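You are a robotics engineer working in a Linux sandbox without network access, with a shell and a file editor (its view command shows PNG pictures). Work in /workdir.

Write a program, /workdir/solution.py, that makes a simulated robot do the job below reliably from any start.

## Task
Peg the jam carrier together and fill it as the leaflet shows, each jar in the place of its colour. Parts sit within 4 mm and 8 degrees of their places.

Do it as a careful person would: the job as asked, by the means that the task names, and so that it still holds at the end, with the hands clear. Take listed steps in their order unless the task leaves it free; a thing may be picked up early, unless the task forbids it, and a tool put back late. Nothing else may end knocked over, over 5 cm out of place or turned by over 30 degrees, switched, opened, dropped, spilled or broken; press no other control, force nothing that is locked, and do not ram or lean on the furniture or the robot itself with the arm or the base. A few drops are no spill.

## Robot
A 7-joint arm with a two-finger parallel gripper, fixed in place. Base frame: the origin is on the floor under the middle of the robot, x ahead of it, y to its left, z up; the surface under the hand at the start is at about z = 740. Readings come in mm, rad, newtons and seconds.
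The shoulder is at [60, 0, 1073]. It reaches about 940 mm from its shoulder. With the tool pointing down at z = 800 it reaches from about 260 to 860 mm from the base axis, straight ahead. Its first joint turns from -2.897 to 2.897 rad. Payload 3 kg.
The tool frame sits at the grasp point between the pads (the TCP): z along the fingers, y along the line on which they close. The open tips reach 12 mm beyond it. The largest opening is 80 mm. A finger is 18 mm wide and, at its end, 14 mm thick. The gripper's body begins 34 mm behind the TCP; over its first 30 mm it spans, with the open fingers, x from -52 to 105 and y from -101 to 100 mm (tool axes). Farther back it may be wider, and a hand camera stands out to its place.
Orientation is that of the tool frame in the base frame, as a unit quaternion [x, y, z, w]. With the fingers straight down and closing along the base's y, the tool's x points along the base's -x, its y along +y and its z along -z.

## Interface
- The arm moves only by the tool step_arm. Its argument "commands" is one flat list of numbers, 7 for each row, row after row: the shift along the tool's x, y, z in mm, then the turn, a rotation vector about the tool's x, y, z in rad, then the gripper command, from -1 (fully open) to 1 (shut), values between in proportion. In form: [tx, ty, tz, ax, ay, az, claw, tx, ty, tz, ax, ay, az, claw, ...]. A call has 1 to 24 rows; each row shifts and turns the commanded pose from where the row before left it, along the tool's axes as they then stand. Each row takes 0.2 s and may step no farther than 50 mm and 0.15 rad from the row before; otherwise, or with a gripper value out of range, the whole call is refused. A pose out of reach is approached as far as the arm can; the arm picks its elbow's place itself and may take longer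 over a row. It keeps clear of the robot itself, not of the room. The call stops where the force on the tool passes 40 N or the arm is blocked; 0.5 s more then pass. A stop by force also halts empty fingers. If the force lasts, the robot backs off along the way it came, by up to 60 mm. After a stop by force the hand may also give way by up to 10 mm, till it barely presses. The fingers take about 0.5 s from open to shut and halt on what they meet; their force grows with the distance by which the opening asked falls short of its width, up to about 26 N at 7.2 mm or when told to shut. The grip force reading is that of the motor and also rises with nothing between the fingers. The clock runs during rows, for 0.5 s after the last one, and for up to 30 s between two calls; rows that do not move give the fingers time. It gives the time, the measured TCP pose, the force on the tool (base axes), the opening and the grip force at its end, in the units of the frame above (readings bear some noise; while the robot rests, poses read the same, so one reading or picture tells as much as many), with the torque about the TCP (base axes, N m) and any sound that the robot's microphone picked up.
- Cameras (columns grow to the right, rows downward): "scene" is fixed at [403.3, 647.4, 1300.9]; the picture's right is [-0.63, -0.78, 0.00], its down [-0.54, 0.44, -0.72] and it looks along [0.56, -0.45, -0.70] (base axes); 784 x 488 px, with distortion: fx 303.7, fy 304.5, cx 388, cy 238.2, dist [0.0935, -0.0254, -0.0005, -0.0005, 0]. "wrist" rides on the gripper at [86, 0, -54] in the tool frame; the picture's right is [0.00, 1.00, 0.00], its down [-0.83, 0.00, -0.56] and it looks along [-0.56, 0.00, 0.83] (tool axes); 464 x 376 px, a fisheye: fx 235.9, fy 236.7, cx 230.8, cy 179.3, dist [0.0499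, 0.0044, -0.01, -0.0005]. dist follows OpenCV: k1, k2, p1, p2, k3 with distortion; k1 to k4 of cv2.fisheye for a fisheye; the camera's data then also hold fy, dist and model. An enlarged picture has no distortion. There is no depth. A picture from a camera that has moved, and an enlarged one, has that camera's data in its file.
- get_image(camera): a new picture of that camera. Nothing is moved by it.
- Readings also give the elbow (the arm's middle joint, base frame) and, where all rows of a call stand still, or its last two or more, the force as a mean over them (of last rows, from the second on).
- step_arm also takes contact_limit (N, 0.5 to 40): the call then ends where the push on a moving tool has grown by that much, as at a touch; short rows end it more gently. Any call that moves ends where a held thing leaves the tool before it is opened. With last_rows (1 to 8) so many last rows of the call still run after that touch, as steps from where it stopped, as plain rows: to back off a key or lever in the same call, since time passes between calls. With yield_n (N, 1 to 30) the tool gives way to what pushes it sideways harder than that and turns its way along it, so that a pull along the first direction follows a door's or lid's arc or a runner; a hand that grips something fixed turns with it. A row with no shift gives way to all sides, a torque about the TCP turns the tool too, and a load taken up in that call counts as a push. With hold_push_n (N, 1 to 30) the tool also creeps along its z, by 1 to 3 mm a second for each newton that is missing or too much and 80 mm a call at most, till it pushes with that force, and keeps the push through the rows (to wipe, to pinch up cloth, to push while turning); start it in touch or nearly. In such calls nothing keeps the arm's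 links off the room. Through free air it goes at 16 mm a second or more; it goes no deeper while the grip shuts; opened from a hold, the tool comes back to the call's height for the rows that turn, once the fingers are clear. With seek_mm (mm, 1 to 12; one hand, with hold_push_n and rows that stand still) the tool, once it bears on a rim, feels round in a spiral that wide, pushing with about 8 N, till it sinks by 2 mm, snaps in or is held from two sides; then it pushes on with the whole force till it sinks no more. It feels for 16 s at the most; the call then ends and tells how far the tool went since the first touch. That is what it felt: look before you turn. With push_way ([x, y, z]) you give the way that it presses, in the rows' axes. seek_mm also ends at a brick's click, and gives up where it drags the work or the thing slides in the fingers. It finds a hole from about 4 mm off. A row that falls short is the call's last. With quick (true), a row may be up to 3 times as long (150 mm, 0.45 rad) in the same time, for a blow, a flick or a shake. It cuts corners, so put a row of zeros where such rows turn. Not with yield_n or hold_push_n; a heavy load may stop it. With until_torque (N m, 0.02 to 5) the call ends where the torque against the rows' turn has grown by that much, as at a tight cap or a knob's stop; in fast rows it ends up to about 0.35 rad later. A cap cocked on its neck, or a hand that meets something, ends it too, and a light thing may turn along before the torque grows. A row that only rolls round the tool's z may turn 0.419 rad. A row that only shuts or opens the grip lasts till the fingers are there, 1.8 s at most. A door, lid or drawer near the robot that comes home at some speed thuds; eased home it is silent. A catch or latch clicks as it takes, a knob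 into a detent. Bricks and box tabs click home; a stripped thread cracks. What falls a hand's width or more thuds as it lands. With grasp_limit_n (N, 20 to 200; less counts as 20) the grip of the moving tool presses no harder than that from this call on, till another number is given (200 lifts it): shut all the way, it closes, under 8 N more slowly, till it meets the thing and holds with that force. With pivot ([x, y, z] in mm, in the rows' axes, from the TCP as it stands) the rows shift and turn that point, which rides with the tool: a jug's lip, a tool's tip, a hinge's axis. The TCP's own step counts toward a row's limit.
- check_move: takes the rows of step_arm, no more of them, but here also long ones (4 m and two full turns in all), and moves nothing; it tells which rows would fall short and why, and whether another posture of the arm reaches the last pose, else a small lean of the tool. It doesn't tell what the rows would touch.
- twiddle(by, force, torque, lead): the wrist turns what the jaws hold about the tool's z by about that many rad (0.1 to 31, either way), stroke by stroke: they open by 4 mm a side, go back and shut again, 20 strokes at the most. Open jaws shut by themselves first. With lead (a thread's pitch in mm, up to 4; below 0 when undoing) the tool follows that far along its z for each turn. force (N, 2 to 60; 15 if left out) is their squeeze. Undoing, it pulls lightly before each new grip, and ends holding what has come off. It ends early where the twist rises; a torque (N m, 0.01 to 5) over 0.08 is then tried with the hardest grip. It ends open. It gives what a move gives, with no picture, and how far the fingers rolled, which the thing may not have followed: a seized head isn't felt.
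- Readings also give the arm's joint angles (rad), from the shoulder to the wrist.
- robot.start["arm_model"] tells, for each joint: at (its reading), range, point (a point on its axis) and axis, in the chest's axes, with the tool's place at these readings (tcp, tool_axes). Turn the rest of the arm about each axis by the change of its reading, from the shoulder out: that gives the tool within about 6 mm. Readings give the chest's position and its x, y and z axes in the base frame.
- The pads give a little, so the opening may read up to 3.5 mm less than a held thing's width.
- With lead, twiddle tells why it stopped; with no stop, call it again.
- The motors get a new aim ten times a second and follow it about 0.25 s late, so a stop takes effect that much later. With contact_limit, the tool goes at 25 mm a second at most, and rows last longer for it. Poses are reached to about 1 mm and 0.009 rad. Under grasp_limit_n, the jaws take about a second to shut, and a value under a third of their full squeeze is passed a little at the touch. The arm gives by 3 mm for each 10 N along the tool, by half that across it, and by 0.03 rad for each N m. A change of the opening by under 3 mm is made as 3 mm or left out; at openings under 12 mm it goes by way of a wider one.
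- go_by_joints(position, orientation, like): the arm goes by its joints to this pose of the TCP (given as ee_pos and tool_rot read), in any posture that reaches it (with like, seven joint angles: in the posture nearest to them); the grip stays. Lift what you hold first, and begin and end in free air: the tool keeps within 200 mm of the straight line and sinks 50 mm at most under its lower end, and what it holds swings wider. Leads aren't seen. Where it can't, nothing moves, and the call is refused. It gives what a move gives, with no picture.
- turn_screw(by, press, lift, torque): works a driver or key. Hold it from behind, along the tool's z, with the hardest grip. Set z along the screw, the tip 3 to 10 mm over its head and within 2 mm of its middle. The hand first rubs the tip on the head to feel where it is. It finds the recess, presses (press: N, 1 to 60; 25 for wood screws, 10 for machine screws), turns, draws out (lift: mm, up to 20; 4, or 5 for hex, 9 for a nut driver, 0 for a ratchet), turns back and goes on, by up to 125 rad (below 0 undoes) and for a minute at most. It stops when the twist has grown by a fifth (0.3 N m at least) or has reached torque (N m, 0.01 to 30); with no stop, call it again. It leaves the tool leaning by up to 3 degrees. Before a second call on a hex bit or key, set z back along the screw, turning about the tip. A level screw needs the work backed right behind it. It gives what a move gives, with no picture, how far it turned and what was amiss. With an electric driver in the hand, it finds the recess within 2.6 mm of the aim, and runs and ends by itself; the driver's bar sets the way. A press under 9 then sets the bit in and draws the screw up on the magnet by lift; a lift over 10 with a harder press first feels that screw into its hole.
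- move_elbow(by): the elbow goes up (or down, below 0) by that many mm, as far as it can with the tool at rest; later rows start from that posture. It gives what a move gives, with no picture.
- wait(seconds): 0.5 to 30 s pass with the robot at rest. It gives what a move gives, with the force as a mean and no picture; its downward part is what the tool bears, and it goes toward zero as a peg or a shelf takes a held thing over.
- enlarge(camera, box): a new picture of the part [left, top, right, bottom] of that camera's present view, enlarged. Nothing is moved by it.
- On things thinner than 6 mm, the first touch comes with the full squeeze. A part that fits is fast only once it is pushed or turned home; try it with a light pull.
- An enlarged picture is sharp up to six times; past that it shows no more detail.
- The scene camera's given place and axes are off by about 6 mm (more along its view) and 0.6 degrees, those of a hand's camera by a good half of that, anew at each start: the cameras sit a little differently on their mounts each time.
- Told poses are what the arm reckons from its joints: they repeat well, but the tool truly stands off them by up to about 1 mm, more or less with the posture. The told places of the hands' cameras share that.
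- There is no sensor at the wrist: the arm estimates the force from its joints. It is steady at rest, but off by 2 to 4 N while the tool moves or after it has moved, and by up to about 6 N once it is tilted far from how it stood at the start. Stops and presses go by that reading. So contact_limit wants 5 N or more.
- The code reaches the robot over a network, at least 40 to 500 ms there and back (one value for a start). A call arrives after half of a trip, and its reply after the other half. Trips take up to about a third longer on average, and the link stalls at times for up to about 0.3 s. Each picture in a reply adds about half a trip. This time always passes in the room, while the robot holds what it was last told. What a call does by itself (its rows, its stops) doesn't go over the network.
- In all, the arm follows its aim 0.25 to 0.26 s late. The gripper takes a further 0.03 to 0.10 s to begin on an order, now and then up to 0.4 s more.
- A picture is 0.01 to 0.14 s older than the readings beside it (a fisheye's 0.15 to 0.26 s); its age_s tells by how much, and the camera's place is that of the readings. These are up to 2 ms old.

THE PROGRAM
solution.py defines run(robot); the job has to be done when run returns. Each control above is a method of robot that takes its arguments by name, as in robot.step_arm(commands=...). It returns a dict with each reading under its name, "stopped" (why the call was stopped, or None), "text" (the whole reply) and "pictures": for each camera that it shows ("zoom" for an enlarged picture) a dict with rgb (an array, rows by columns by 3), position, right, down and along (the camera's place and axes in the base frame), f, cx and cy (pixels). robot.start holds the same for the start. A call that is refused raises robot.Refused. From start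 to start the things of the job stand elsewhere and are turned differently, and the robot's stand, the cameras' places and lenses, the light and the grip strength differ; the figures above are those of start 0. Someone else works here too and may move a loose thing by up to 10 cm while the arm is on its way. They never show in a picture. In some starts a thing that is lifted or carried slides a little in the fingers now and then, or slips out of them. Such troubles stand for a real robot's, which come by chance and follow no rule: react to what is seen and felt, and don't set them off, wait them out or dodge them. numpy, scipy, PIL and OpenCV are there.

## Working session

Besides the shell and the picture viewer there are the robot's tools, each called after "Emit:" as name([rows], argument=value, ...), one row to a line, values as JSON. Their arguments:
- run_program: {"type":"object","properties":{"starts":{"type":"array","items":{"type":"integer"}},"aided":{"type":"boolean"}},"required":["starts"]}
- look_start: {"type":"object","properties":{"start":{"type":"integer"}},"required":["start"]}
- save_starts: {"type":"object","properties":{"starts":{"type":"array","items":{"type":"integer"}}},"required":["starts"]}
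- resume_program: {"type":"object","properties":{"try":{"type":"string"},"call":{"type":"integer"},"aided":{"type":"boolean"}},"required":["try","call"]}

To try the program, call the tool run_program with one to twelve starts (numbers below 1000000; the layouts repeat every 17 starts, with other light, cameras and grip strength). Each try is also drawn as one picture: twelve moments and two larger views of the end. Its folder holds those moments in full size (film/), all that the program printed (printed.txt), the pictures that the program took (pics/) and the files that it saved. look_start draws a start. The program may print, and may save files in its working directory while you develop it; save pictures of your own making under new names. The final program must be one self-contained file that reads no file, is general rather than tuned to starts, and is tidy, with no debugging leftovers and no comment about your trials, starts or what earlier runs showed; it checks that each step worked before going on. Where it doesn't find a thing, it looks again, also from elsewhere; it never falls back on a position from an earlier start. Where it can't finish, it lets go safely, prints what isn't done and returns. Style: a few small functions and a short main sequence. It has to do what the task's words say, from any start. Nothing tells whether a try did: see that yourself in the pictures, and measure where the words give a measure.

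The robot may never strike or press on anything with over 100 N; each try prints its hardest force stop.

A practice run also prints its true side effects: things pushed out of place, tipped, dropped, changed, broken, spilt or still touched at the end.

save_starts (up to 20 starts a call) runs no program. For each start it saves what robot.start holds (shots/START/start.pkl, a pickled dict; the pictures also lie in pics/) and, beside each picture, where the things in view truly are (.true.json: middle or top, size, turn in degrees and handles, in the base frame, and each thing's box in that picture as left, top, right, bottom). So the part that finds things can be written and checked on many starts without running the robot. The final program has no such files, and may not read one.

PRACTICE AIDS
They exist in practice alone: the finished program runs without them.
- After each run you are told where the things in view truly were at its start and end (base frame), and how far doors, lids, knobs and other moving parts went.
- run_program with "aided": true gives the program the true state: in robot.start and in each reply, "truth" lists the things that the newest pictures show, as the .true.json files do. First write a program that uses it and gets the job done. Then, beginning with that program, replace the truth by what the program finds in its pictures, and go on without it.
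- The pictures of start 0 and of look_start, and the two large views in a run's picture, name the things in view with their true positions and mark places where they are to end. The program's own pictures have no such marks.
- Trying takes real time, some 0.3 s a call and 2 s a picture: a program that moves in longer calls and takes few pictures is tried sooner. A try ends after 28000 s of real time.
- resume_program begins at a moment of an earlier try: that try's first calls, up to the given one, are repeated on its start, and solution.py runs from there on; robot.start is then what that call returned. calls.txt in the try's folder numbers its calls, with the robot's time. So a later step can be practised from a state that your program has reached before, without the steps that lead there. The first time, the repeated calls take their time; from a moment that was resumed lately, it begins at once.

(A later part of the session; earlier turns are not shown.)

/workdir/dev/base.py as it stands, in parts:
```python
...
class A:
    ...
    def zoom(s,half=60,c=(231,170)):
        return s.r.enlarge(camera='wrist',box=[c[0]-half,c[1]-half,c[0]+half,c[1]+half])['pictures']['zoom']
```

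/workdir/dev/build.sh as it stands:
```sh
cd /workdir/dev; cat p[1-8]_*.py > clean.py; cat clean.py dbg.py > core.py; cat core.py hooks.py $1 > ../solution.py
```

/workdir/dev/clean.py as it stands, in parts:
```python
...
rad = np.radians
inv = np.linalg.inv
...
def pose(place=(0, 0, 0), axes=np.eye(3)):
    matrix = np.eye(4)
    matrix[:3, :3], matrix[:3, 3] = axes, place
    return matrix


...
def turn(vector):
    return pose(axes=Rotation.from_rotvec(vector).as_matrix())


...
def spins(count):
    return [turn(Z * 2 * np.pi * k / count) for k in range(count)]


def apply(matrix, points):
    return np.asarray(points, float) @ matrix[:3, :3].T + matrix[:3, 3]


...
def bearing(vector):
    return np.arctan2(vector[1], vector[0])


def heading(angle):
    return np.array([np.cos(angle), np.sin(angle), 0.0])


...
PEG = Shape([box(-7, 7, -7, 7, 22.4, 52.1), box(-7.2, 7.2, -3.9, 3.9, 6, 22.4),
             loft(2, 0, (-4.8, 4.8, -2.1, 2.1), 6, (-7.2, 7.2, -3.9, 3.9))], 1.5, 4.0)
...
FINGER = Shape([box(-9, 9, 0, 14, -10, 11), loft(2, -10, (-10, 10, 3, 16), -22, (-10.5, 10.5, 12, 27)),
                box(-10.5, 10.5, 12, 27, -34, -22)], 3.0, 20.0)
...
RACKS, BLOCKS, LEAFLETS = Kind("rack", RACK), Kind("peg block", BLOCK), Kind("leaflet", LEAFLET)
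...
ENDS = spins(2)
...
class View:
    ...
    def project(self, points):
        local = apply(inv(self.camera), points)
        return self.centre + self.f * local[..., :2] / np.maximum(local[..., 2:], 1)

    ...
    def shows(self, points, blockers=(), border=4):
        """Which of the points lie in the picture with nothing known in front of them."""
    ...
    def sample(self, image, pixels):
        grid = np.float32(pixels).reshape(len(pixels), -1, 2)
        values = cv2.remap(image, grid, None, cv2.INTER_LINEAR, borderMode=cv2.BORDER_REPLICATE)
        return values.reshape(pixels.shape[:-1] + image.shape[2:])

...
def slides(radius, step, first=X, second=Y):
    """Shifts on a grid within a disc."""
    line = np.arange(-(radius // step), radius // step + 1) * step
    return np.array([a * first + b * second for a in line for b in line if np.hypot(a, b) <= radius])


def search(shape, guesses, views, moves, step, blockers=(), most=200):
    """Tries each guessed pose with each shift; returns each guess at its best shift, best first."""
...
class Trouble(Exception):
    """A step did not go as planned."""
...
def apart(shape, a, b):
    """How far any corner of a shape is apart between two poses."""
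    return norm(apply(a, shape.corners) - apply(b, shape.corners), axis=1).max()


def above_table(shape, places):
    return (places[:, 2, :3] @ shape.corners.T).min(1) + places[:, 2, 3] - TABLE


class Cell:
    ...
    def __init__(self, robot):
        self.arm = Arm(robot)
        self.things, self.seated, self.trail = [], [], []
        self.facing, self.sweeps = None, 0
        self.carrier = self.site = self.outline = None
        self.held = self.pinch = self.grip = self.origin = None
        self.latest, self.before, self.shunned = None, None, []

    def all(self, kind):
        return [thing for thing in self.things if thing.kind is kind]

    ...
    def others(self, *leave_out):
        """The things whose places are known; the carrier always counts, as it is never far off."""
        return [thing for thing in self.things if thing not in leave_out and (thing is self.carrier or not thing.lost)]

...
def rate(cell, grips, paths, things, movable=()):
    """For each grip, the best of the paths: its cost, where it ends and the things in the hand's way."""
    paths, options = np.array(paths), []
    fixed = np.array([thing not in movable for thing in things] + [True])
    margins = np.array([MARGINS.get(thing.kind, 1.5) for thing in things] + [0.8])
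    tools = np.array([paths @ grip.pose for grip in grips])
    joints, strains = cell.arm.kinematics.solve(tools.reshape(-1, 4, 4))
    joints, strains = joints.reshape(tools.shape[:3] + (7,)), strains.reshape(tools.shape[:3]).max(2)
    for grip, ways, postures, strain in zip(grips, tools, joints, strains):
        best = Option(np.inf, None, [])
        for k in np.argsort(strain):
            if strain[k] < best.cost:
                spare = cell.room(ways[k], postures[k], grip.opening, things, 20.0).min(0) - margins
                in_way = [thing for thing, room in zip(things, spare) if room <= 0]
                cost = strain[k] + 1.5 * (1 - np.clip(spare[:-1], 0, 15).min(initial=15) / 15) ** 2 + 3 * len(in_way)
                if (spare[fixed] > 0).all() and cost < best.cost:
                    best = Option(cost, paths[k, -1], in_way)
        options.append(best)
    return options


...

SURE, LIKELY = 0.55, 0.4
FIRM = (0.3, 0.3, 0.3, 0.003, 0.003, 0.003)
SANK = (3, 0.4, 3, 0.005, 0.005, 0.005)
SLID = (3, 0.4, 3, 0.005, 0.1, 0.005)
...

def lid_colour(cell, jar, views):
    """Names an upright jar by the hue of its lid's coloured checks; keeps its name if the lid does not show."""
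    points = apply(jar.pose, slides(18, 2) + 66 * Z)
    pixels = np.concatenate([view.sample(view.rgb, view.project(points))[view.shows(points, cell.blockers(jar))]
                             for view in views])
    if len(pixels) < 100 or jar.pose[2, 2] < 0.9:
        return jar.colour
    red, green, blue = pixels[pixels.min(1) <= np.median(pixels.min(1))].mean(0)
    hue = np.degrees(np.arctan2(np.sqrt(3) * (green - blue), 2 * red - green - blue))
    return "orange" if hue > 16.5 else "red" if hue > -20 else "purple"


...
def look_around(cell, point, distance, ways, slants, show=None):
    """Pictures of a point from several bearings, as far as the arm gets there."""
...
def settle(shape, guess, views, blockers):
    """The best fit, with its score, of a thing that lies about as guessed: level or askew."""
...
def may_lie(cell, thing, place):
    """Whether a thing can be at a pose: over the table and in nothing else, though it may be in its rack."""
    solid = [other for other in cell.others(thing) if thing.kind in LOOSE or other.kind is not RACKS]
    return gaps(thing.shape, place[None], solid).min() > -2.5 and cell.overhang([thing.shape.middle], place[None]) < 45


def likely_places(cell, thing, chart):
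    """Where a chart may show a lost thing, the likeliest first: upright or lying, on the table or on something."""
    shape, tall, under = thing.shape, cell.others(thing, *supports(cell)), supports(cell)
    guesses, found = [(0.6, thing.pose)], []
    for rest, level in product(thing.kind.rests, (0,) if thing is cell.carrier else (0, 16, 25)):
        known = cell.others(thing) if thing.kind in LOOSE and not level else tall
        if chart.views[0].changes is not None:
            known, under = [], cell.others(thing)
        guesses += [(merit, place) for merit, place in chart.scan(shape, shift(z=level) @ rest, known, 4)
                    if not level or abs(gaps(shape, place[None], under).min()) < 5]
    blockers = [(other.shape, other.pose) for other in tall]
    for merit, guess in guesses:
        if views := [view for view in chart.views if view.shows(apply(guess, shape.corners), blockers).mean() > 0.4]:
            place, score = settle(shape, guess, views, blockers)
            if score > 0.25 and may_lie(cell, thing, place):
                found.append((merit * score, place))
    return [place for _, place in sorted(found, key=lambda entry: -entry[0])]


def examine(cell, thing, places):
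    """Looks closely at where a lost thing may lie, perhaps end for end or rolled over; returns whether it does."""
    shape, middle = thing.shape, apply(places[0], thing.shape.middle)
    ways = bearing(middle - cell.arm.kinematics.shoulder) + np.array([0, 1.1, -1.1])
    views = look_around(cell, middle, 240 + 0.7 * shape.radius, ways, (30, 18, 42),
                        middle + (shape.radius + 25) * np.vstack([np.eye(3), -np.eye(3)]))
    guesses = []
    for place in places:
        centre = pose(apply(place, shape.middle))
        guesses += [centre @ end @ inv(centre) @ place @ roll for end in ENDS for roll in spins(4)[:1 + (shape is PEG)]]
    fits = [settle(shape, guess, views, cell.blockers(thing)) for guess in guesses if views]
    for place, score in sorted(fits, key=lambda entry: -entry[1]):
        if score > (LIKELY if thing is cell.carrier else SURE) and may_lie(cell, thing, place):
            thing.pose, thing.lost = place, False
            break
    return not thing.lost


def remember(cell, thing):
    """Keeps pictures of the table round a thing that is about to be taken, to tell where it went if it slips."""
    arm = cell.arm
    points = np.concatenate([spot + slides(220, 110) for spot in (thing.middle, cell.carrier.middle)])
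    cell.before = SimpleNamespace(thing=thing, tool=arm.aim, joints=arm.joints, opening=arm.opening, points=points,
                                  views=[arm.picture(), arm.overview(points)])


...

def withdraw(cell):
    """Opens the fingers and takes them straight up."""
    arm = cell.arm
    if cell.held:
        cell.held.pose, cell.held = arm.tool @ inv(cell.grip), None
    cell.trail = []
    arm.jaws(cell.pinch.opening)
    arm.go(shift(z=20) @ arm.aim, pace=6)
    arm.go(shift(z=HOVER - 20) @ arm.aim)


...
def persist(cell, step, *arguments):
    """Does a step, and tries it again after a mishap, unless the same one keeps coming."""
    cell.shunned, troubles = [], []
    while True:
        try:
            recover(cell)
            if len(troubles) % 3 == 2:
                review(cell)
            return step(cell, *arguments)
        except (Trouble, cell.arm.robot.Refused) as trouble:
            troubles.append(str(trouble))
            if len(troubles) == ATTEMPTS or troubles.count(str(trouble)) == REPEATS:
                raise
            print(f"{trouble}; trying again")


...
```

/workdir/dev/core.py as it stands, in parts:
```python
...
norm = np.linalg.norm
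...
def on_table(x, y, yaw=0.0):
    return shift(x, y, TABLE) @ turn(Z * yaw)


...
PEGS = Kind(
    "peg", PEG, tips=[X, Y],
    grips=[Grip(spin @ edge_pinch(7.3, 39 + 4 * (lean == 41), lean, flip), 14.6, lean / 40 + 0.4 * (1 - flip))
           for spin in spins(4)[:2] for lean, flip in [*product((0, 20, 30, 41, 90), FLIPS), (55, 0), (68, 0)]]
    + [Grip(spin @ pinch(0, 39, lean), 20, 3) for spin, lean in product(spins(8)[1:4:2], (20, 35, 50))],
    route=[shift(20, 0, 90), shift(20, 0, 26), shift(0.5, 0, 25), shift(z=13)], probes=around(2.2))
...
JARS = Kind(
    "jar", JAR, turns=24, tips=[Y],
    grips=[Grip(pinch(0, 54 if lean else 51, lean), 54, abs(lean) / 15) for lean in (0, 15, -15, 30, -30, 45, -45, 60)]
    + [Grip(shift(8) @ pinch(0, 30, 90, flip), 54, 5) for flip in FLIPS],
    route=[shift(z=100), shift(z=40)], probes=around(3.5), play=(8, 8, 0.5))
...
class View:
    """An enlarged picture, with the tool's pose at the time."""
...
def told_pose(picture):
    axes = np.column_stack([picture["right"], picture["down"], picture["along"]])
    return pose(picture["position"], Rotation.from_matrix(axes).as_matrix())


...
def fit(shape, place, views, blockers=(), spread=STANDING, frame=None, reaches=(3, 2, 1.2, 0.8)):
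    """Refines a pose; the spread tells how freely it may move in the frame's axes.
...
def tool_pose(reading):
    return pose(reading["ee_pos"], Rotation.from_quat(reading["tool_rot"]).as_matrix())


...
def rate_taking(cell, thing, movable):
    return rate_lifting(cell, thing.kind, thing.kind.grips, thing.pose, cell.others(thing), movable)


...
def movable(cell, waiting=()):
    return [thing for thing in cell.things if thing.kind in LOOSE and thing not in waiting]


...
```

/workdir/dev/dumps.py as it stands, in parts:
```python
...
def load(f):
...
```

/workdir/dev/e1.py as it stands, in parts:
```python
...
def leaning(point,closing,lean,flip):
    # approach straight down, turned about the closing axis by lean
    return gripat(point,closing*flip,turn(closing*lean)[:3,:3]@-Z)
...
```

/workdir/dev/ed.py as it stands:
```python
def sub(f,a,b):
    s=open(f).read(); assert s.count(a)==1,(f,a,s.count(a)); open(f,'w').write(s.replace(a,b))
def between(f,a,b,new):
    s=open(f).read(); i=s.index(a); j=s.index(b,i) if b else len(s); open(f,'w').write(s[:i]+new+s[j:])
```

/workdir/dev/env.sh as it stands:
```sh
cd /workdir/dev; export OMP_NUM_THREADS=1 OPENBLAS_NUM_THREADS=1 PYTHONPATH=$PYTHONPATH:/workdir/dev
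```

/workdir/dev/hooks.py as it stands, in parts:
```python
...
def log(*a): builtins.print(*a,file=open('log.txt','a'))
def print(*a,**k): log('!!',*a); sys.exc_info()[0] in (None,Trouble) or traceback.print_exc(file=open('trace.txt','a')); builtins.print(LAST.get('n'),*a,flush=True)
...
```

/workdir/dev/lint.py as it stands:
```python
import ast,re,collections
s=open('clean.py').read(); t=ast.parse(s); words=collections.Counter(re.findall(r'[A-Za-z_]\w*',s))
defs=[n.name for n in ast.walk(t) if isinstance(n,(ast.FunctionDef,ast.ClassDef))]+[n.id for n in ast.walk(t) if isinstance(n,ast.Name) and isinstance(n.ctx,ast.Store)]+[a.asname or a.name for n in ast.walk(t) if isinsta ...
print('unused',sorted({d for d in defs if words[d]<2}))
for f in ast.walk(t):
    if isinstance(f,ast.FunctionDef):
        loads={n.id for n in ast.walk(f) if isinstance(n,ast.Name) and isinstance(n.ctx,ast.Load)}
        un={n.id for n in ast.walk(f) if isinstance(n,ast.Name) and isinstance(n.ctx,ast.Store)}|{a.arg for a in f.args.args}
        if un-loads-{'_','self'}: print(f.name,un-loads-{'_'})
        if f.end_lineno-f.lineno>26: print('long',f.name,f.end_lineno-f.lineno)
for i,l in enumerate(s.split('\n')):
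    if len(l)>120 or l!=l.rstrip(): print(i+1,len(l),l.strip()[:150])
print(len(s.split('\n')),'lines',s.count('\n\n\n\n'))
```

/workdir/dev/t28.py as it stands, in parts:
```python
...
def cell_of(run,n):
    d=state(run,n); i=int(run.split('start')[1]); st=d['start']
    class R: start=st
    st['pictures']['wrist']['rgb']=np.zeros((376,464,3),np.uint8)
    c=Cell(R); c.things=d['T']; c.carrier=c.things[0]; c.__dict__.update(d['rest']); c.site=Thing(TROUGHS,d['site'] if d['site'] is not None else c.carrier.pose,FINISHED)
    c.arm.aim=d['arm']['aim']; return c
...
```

View /tmp/b.jpg

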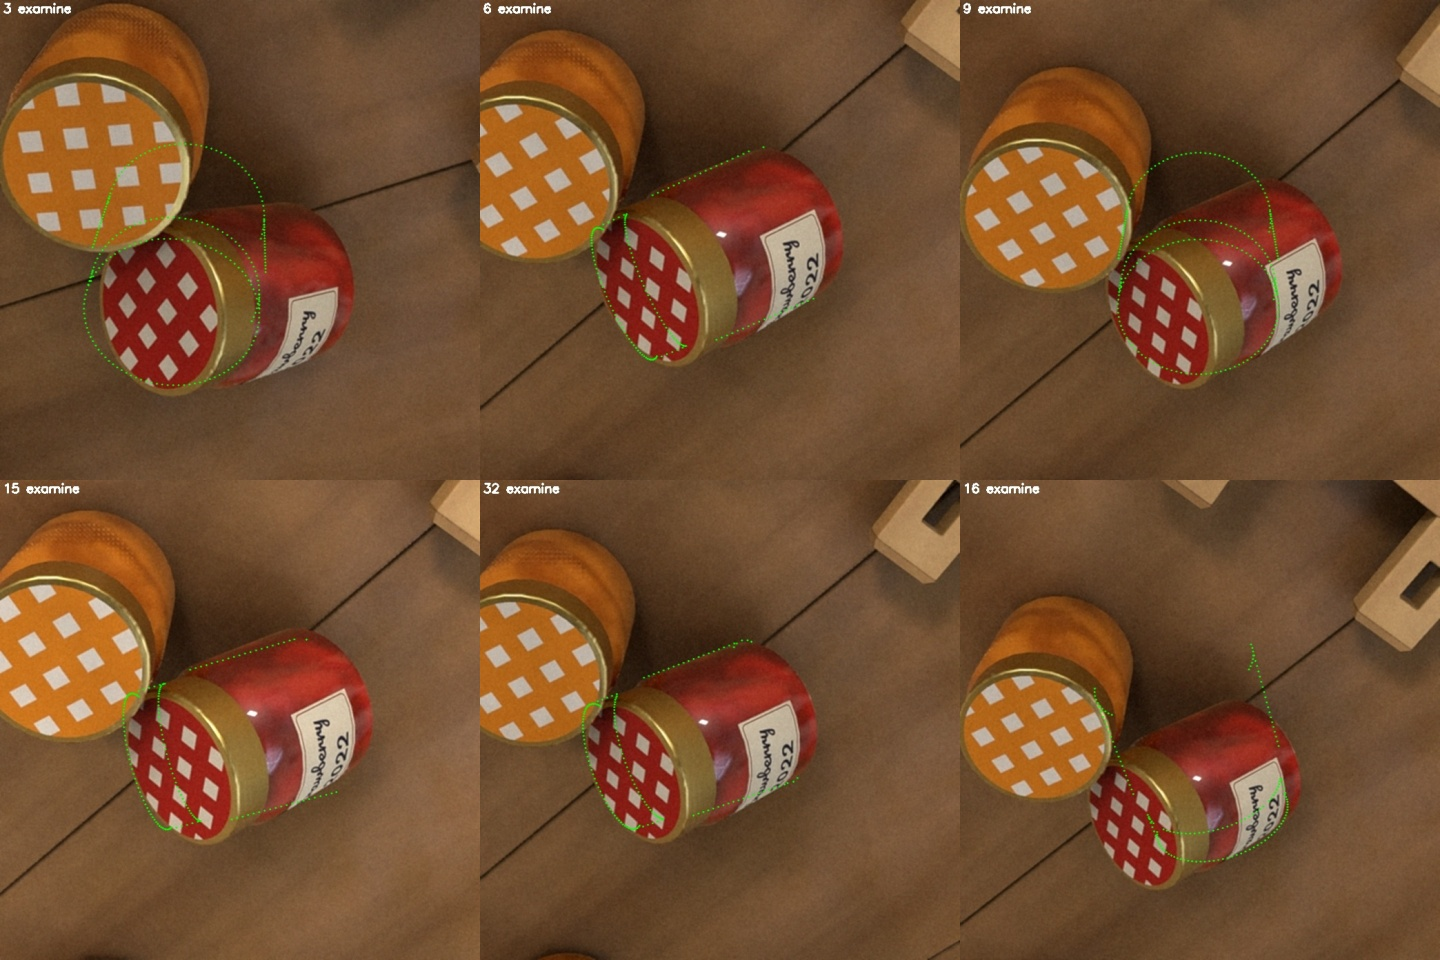

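View /tmp/a.jpg

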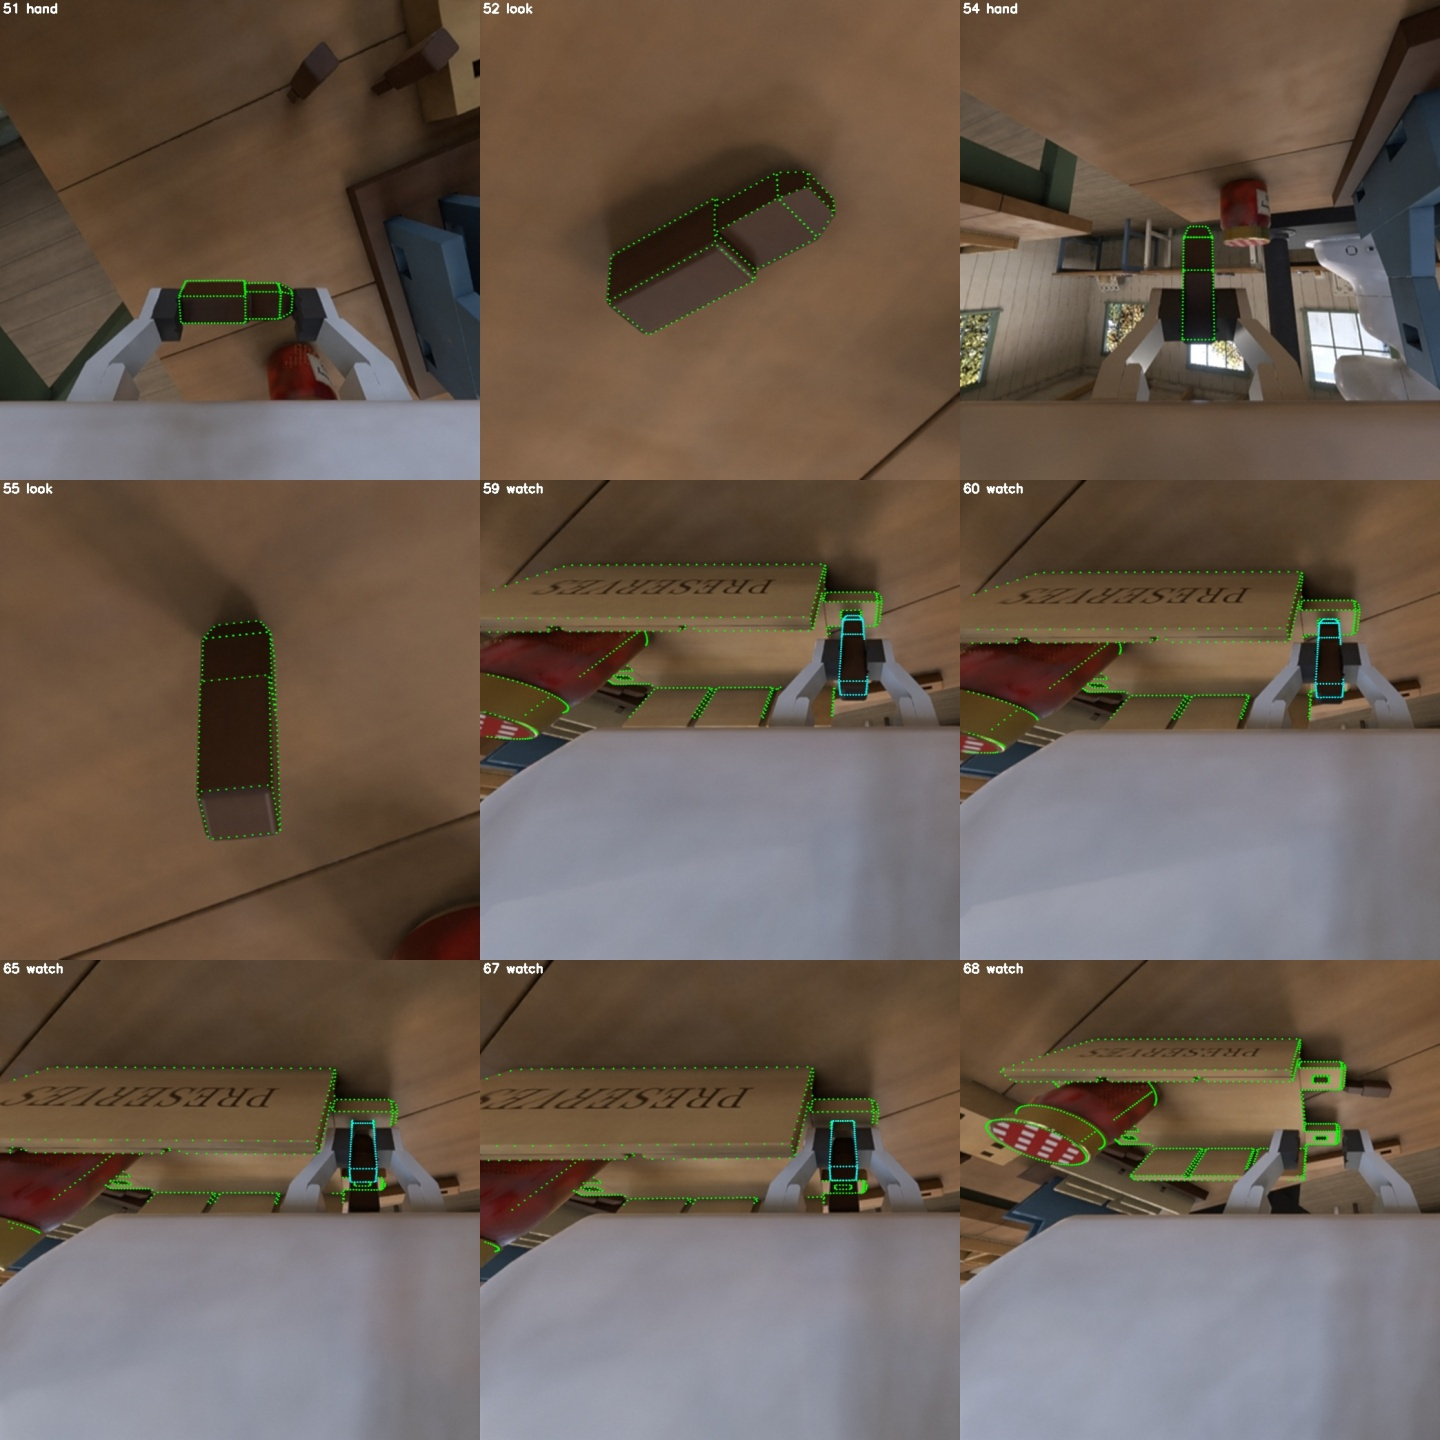

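```bash
cd /workdir/runs; for f in 042_start*/log.txt 029_start*/log.txt 028_start*/log.txt; do awk -v f=$f '/^REFIND/{k=$2} /^  examine/{e=$2; u=$(NF-4)} /^  found/{getline n; split(n,a," "); printf "%s %s %s next:%s %s\n", k,e,$NF,a[1],a[length(a)-1]}' $f 2>/dev/null; done | awk '{print $1,$2,($4=="next:look"?$5:"-")}' | sort | awk '{a[$1]=a[$1]" "$2">"$3} END{for(k in a)print k":"a[k]}'; ls 042_start10/pics | head -30; grep -n survey 042_start10/log.txt
```

```text
jar: 0.55>0.50 0.56>0.97 0.67>0.87 0.75>- 0.77>0.89 0.79>0.86 0.79>0.86 0.80>0.82 0.80>0.91 0.81>0.87 0.82>0.90 0.83>0.90 0.84>0.82 0.84>0.89 0.85>- 0.85>0.80 0.85>0.90 0.86>0.87 0.86>0.89 0.88>- 0.88>0.86 0.88>0.87 0.88>0.87 0.90>- 0.90>- 0.90>0.85 0.90>0.86 0.90>0.88 0.90>0.94 0.90>0.95 0.91>0.89 0.91>0.92 0.91>0.94 0.92>- 0.92>0.89 0.92>0.90 0.92>0.97 0.93>0.87 0.93>0.89 0.93>0.96 0.94>- 0.94>- 0.96>0.98 0.99>0.98
end: 0.89>0.91
short: 0.85>0.81 0.91>0.87
peg: 0.59>- 0.68>0.78 0.70>0.78 0.73>0.86 0.76>0.75 0.76>0.80 0.77>- 0.77>0.77 0.78>0.83 0.78>0.86 0.80>0.76 0.80>0.81 0.81>- 0.82>- 0.83>0.83 0.84>0.34 0.84>0.98
handle: 0.56>0.85 0.77>0.75 0.79>0.71 0.90>0.94
000_scene.json
000_scene.png
000_wrist.json
000_wrist.png
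003_zoom.json
003_zoom.png
007_zoom.json
007_zoom.png
010_zoom.json
010_zoom.png
014_zoom.json
014_zoom.png
017_zoom.json
017_zoom.png
022_zoom.json
022_zoom.png
026_zoom.json
026_zoom.png
030_zoom.json
030_zoom.png
034_zoom.json
034_zoom.png
038_zoom.json
038_zoom.png
040_zoom.json
040_zoom.png
042_zoom.json
042_zoom.png
046_zoom.json
046_zoom.png
1:survey 1 ['lea', 'peg', 'jaro', 'jarp', 'jaro', 'jarr', 'jarr', 'jarp', 'han', 'peg', 'peg', 'peg', 'peg', 'peg', 'peg'] mount [1.6 2.5 -5.2 0.2 -0.0 -0.0]
```

```bash
cd /workdir/dev; . ./env.sh; cat > /tmp/e.py <<'E'
from ed import *
sub('p7_look.py','''def lid_colour(cell, jar, views):
    """Names an upright jar by the hue of its lid's coloured checks; keeps its name if the lid does not show."""
    points = apply(jar.pose, slides(18, 2) + 66 * Z)
    pixels = np.concatenate([view.sample(view.rgb, view.project(points))[view.shows(points, cell.blockers(jar))]
                             for view in views])
''','''def colours(points, views, blockers):
    return np.concatenate([view.sample(view.rgb, view.project(points))[view.shows(points, blockers)] for view in views])


def lid_colour(cell, jar, views):
    """Names an upright jar by the hue of its lid's coloured checks; keeps its name if the lid does not show."""
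    pixels = colours(apply(jar.pose, slides(18, 2) + 66 * Z), views, cell.blockers(jar))
''')
sub('p7_look.py','known, under = [], cell.others(thing)','known, under = [], cell.others(thing, *cell.all(LEAFLETS))')
between('p7_look.py','def examine(cell, thing, places):','def remember(','''def leaning(shape, place):
    """The pose tipped over to all sides, as if the thing leant on something, with its foot on the same level."""
    centre = pose(apply(place, shape.middle))
    places = np.array([centre @ turn(heading(way) * rad(tilt)) @ inv(centre) @ place
                       for way, tilt in product(np.arange(12) * np.pi / 6, (18, 36))])
    places[:, 2, 3] += above_table(shape, place[None]) - above_table(shape, places)
    return list(places)


def examine(cell, thing, places):
    """Looks closely at where a lost thing may be, also end for end, rolled over or leaning; returns whether it is."""
    shape, middle, guesses = thing.shape, apply(places[0], thing.shape.middle), []
    ways = bearing(middle - cell.arm.kinematics.shoulder) + np.array([0, 1.1, -1.1])
    views = look_around(cell, middle, 240 + 0.7 * shape.radius, ways, (30, 18, 42),
                        middle + (shape.radius + 25) * np.vstack([np.eye(3), -np.eye(3)]))
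    for place in places if views else ():
        centre = pose(apply(place, shape.middle))
        guesses += [centre @ end @ inv(centre) @ place @ roll for end in ENDS for roll in spins(4)[:1 + (shape is PEG)]]
    blockers = cell.blockers(thing)
    fits = [settle(shape, guess, views, blockers) for guess in guesses]
    if fits and max(score for _, score in fits) < 0.7 and thing is not cell.carrier:
        tipped_over = [place for guess in guesses for place in leaning(shape, guess)]
        fits += [settle(shape, guess, views, blockers)
                 for guess in search(shape, tipped_over, views, slides(27, 3), 3, blockers, 100)[:4]]
    for place, score in sorted(fits, key=lambda entry: -entry[1]):
        if score > (LIKELY if thing is cell.carrier else SURE) and may_lie(cell, thing, place) and \\
                (shape is not PEG or np.mean(colours(apply(place, shape.skin), views, blockers)[:, 1] < PEG_TONE) > 0.5):
            thing.pose, thing.lost = place, False
            break
    return not thing.lost


''')
sub('p7_look.py','SURE, LIKELY = 0.55, 0.4\n','SURE, LIKELY = 0.55, 0.4\nPEG_TONE = 90  # in a picture, a peg has less green than this\n')
sub('p4_cell.py','self.latest, self.before, self.shunned = None, None, []','self.latest, self.before, self.shunned, self.missed = None, None, [], []')
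sub('p6_plan.py','''                if (spare[fixed] > 0).all() and cost < best.cost:''','''                cost += sum(max(0, 5 - apart(FINGER, ways[k, -1], tool) / 8) for tool in cell.missed)
                if (spare[fixed] > 0).all() and cost < best.cost:''')
sub('p8_main.py','''        withdraw(cell)
        raise Trouble(f"the fingers missed''','''        cell.missed += [place @ grip.pose @ end for end in ENDS]
        withdraw(cell)
        raise Trouble(f"the fingers missed''')
sub('p8_main.py','cell.shunned, troubles = [], []','cell.shunned, cell.missed, troubles = [], [], []')
E
cat ed.py; python3 /tmp/e.py; sh build.sh; python3 lint.py; cp clean.py ../solution.py; grep -n "def examine" -A28 clean.py | tail -12; grep -n "call 6[0-9]\|call 87" ../runs/042_start10/log.txt | head -3; cat t28.py | head -20
```

```text
def sub(f,a,b):
    s=open(f).read(); assert s.count(a)==1,(f,a,s.count(a)); open(f,'w').write(s.replace(a,b))
def between(f,a,b,new):
    s=open(f).read(); i=s.index(a); j=s.index(b,i) if b else len(s); open(f,'w').write(s[:i]+new+s[j:])
unused ['run']
edges {'eye'}
1389 121 (shape is not PEG or np.mean(colours(apply(place, shape.skin), views, blockers)[:, 1] < PEG_TONE) > 0.5):
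1827 lines 0
1389-                (shape is not PEG or np.mean(colours(apply(place, shape.skin), views, blockers)[:, 1] < PEG_TONE) > 0.5):
1390-            thing.pose, thing.lost = place, False
1391-            break
1392-    return not thing.lost
1393-
1394-
1395-def remember(cell, thing):
1396-    """Keeps pictures of the table round a thing that is about to be taken, to tell where it went if it slips."""
1397-    arm = cell.arm
1398-    points = np.concatenate([spot + slides(220, 110) for spot in (thing.middle, cell.carrier.middle)])
1399-    cell.before = SimpleNamespace(thing=thing, tool=arm.aim, joints=arm.joints, opening=arm.opening, points=points,
1400-                                  views=[arm.picture(), arm.overview(points)])
13:  examine 0.49 [674.0 268.1 772.9] u1.00 #3 3 call 69
16:  examine 0.46 [681.9 283.5 768.8] u0.09 #6 3 call 87
143:DROP jar at [554.6 127.5 800.9] call 604
import core
from pv import *
from t27 import topview
def cell_of(run,n):
    d=state(run,n); i=int(run.split('start')[1]); st=d['start']
    class R: start=st
    st['pictures']['wrist']['rgb']=np.zeros((376,464,3),np.uint8)
    c=Cell(R); c.things=d['T']; c.carrier=c.things[0]; c.__dict__.update(d['rest']); c.site=Thing(TROUGHS,d['site'] if d['site'] is not None else c.carrier.pose,FINISHED)
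    c.arm.aim=d['arm']['aim']; return c
def P(v): return shift(*v[:3])@turn(rad(np.array(v[3:])))
if __name__=='__main__':
    c=cell_of('024_start6',16); h=c.all(HANDLES)[0]; topview(c,f='/tmp/a6.png')
    kind=HANDLES; seats=STEPS[15][2]; things=c.others(h)
    puts=rate(c,kind.grips,[entering(kind,c.carrier.pose@s) for s in seats],things,movable(c,()))
    plan=cheapest(kind.grips,rate_taking(c,h,movable(c)),puts)
    a=c.arm; here=shift(z=60)@plan.start@plan.grip.pose; goal=plan.end@kind.route[0]@plan.grip.pose
    j0=a.kinematics.solve([here])[0][0]; j1=a.kinematics.solve([goal])[0][0]
    np.set_printoptions(precision=2); print(j0,j1,here[:3,3],goal[:3,3],a.kinematics.limits)
    levels = min(here[2, 3], goal[2, 3]) + np.arange(0, 400, 20)
    starts, ends = ([shift(z=max(0, level - tool[2, 3])) @ tool for level in levels] for tool in (here, goal))
```

```bash
cd /workdir/dev; . ./env.sh; cat > /tmp/e.py <<'E'
from ed import *
sub('p7_look.py','''        if score > (LIKELY if thing is cell.carrier else SURE) and may_lie(cell, thing, place) and \\
                (shape is not PEG or np.mean(colours(apply(place, shape.skin), views, blockers)[:, 1] < PEG_TONE) > 0.5):
''','''        greens = colours(apply(place, shape.skin), views, blockers)[:, 1]
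        pale = shape is PEG and (greens > PEG_TONE).sum() > len(greens) / 2
        if score > (LIKELY if thing is cell.carrier else SURE) and not pale and may_lie(cell, thing, place):
''')
E
python3 /tmp/e.py; sh build.sh; python3 lint.py; cp clean.py ../solution.py
cat > t49.py <<'E'
import core,json,glob
from t28 import *
np.set_printoptions(precision=2,suppress=True)
st=pickle.load(open('/workdir/shots/0/start.pkl','rb')); cam=inv(tool_pose(st))@told_pose(st['pictures']['wrist'])
def case(run,step,call,kind,near,places):
    c=cell_of(run,step); d=pickle.load(open(f'/workdir/runs/{run}/state{step}.pkl','rb')); mount=SimpleNamespace(pose=d['arm']['mount'])
    F=[f for f in sorted(glob.glob(f'/workdir/runs/{run}/pics/*zoom.json')) if int(f.split('/')[-1][:3])<=call][-3:]; V=[]
    for f in F:
        p=json.load(open(f)); p['rgb']=cv2.imread(f[:-4]+'png')[...,::-1].copy(); V.append(View(p,told_pose(p)@inv(cam),0,mount))
    t=min(c.all(kind),key=lambda t:norm(t.middle[:2]-near)); t.lost=True; core.look_around=lambda *a,**k:V
    t0=time.time(); ok=examine(c,t,places); print(run,call,ok,t.middle,'u',t.pose[2,2],fit(t.shape,t.pose,V,c.blockers(t))[1],'%.1fs'%(time.time()-t0))
    if ok and kind is JARS:
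        takes=rate_taking(c,t,movable(c)); print([(round(k.cost,1),len(k.in_way)) for k in takes])
case('042_start10',1,69,JARS,(696,300),[on_table(664,287),on_table(674,267)])
case('042_start10',1,87,JARS,(696,300),[on_table(685,285,rad(a))@JARS.rests[1] for a in (50,)])
case('042_start8',5,581,PEGS,(499,470),[on_table(424.8,310.8,rad(a))@PEGS.rests[1] for a in (0,45,90,135)])
case('042_start12',4,345,PEGS,(429,573),[on_table(490,555,rad(a))@PEGS.rests[1] for a in (0,45,90,135)])
E
python3 t49.py
```

```text
unused ['run']
edges {'eye'}
1828 lines 0
042_start10 69 False [695.71 299.56 772.9 ] u 1.0 0.7656465 2.9s
042_start10 87 False [695.71 299.56 772.9 ] u 1.0 0.2802812 1.7s
042_start8 581 False [500.35 470.3  766.05] u 0.9999999999999998 0.37920275 4.8s
042_start12 345 True [489.39 582.22 759.2 ] u -0.4156269373527726 0.5961789073669078 5.9s
```

```bash
cd /workdir/dev; . ./env.sh; cat > /tmp/e.py <<'E'
from ed import *
sub('t49.py',"""F=[f for f in sorted(glob.glob(f'/workdir/runs/{run}/pics/*zoom.json')) if int(f.split('/')[-1][:3])<=call][-3:]; V=[]""",
"""n=sum(1 for l in open(f'/workdir/runs/{run}/calls.txt') if l.split()[0].isdigit() and int(l.split()[0])<=call and 'enlarge' in l)
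    F=sorted(glob.glob(f'/workdir/runs/{run}/pics/*zoom.json'),key=lambda f:int(f.split('/')[-1].split('_')[0]))[:n][-3:]; V=[]""")
E
python3 /tmp/e.py; python3 t49.py
```

```text
042_start10 69 True [674.35 286.66 780.74] u 0.7379996145145569 0.92669 3.1s
[(np.float64(4.6), 1), (np.float64(0.7), 0), (np.float64(1.2), 0), (np.float64(0.1), 0), (np.float64(1.0), 0), (np.float64(0.1), 0), (np.float64(4.9), 1), (np.float64(0.4), 0), (np.float64(0.1), 0), (inf, 0)]
042_start10 87 False [695.71 299.56 772.9 ] u 1.0 0.3097464 2.0s
042_start8 581 True [421.64 294.45 747.  ] u -6.771804017786896e-11 0.60479575 4.8s
042_start12 345 True [489.73 555.4  747.  ] u 2.1392981214140625e-09 0.75954324 5.5s
```

```bash
cd /workdir/dev; . ./env.sh; cat > /tmp/e.py <<'E'
from ed import *
sub('p7_look.py','''        greens = colours(apply(place, shape.skin), views, blockers)[:, 1]
        pale = shape is PEG and (greens > PEG_TONE).sum() > len(greens) / 2
''','''        greens = colours(apply(place, shape.skin), views, blockers)[:, 1]
        pale = shape is PEG and (greens < PEG_TONE).sum() < 0.5 * len(shape.skin) * len(views)
''')
sub('p7_look.py','(18, 36))','(20, 42))')
E
python3 /tmp/e.py; sh build.sh; python3 lint.py; cp clean.py ../solution.py
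cat >> t49.py <<'E'
for run,step,call,near,at in (('042_start3',4,286,(163,524),(146,547)),('042_start3',5,352,(168,614),(172,568)),('042_start14',4,385,(290,287),(298,277))):
    L=open(f'/workdir/runs/{run}/log.txt').read(); import re
    call=int([m for m in re.finditer(r'examine .* call (\d+)\n  found \[(\d+)',L) if abs(int(m[2])-at[0])<2][0][1])
    case(run,step,call,PEGS,near,[on_table(*at,rad(a))@PEGS.rests[1] for a in (0,45,90,135)])
E
python3 t49.py
```

```text
unused ['run']
edges {'eye'}
1828 lines 0
042_start10 69 True [673.83 285.98 782.55] u 0.7431448067104424 0.86937785 3.2s
[(np.float64(4.6), 1), (np.float64(0.5), 0), (np.float64(1.0), 0), (np.float64(0.0), 0), (np.float64(1.0), 0), (np.float64(0.2), 0), (np.float64(4.9), 1), (np.float64(0.4), 0), (np.float64(0.1), 0), (inf, 0)]
042_start10 87 False [695.71 299.56 772.9 ] u 1.0 0.3097464 2.0s
042_start8 581 False [500.35 470.3  766.05] u 0.9999999999999998 0.0 4.9s
042_start12 345 True [489.73 555.4  747.  ] u 2.1392981214140625e-09 0.75954324 5.4s
042_start3 286 True [146.29 547.61 747.  ] u 6.34290927150542e-09 0.76448566 5.8s
042_start3 352 True [172.44 568.61 747.  ] u 4.483540102522042e-09 0.7985838 6.4s
042_start14 385 True [298.1  277.19 747.  ] u 6.729929910767776e-09 0.7416069 6.1s
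```

```bash
cd /workdir/dev; . ./env.sh; sed -i 's/release=lambda c,s:/release=lambda c,s,g:/' t15.py; grep -n "release" t15.py; mkdir -p old/v043; cp p?_*.py clean.py old/v043/; cmp clean.py ../solution.py && echo same; df -h /workdir | tail -1; free -m
```

```text
16:    core.locate,core.pick,core.put_down,core.insert,core.release=locate,pick,put,lambda c,s:0,lambda c,s:withdraw(c)
same
/dev/vda        252G   13G   69G  16% /
               total        used        free      shared  buff/cache   available
Mem:            3984         407        3360          13         491        3577
Swap:              0           0           0
```

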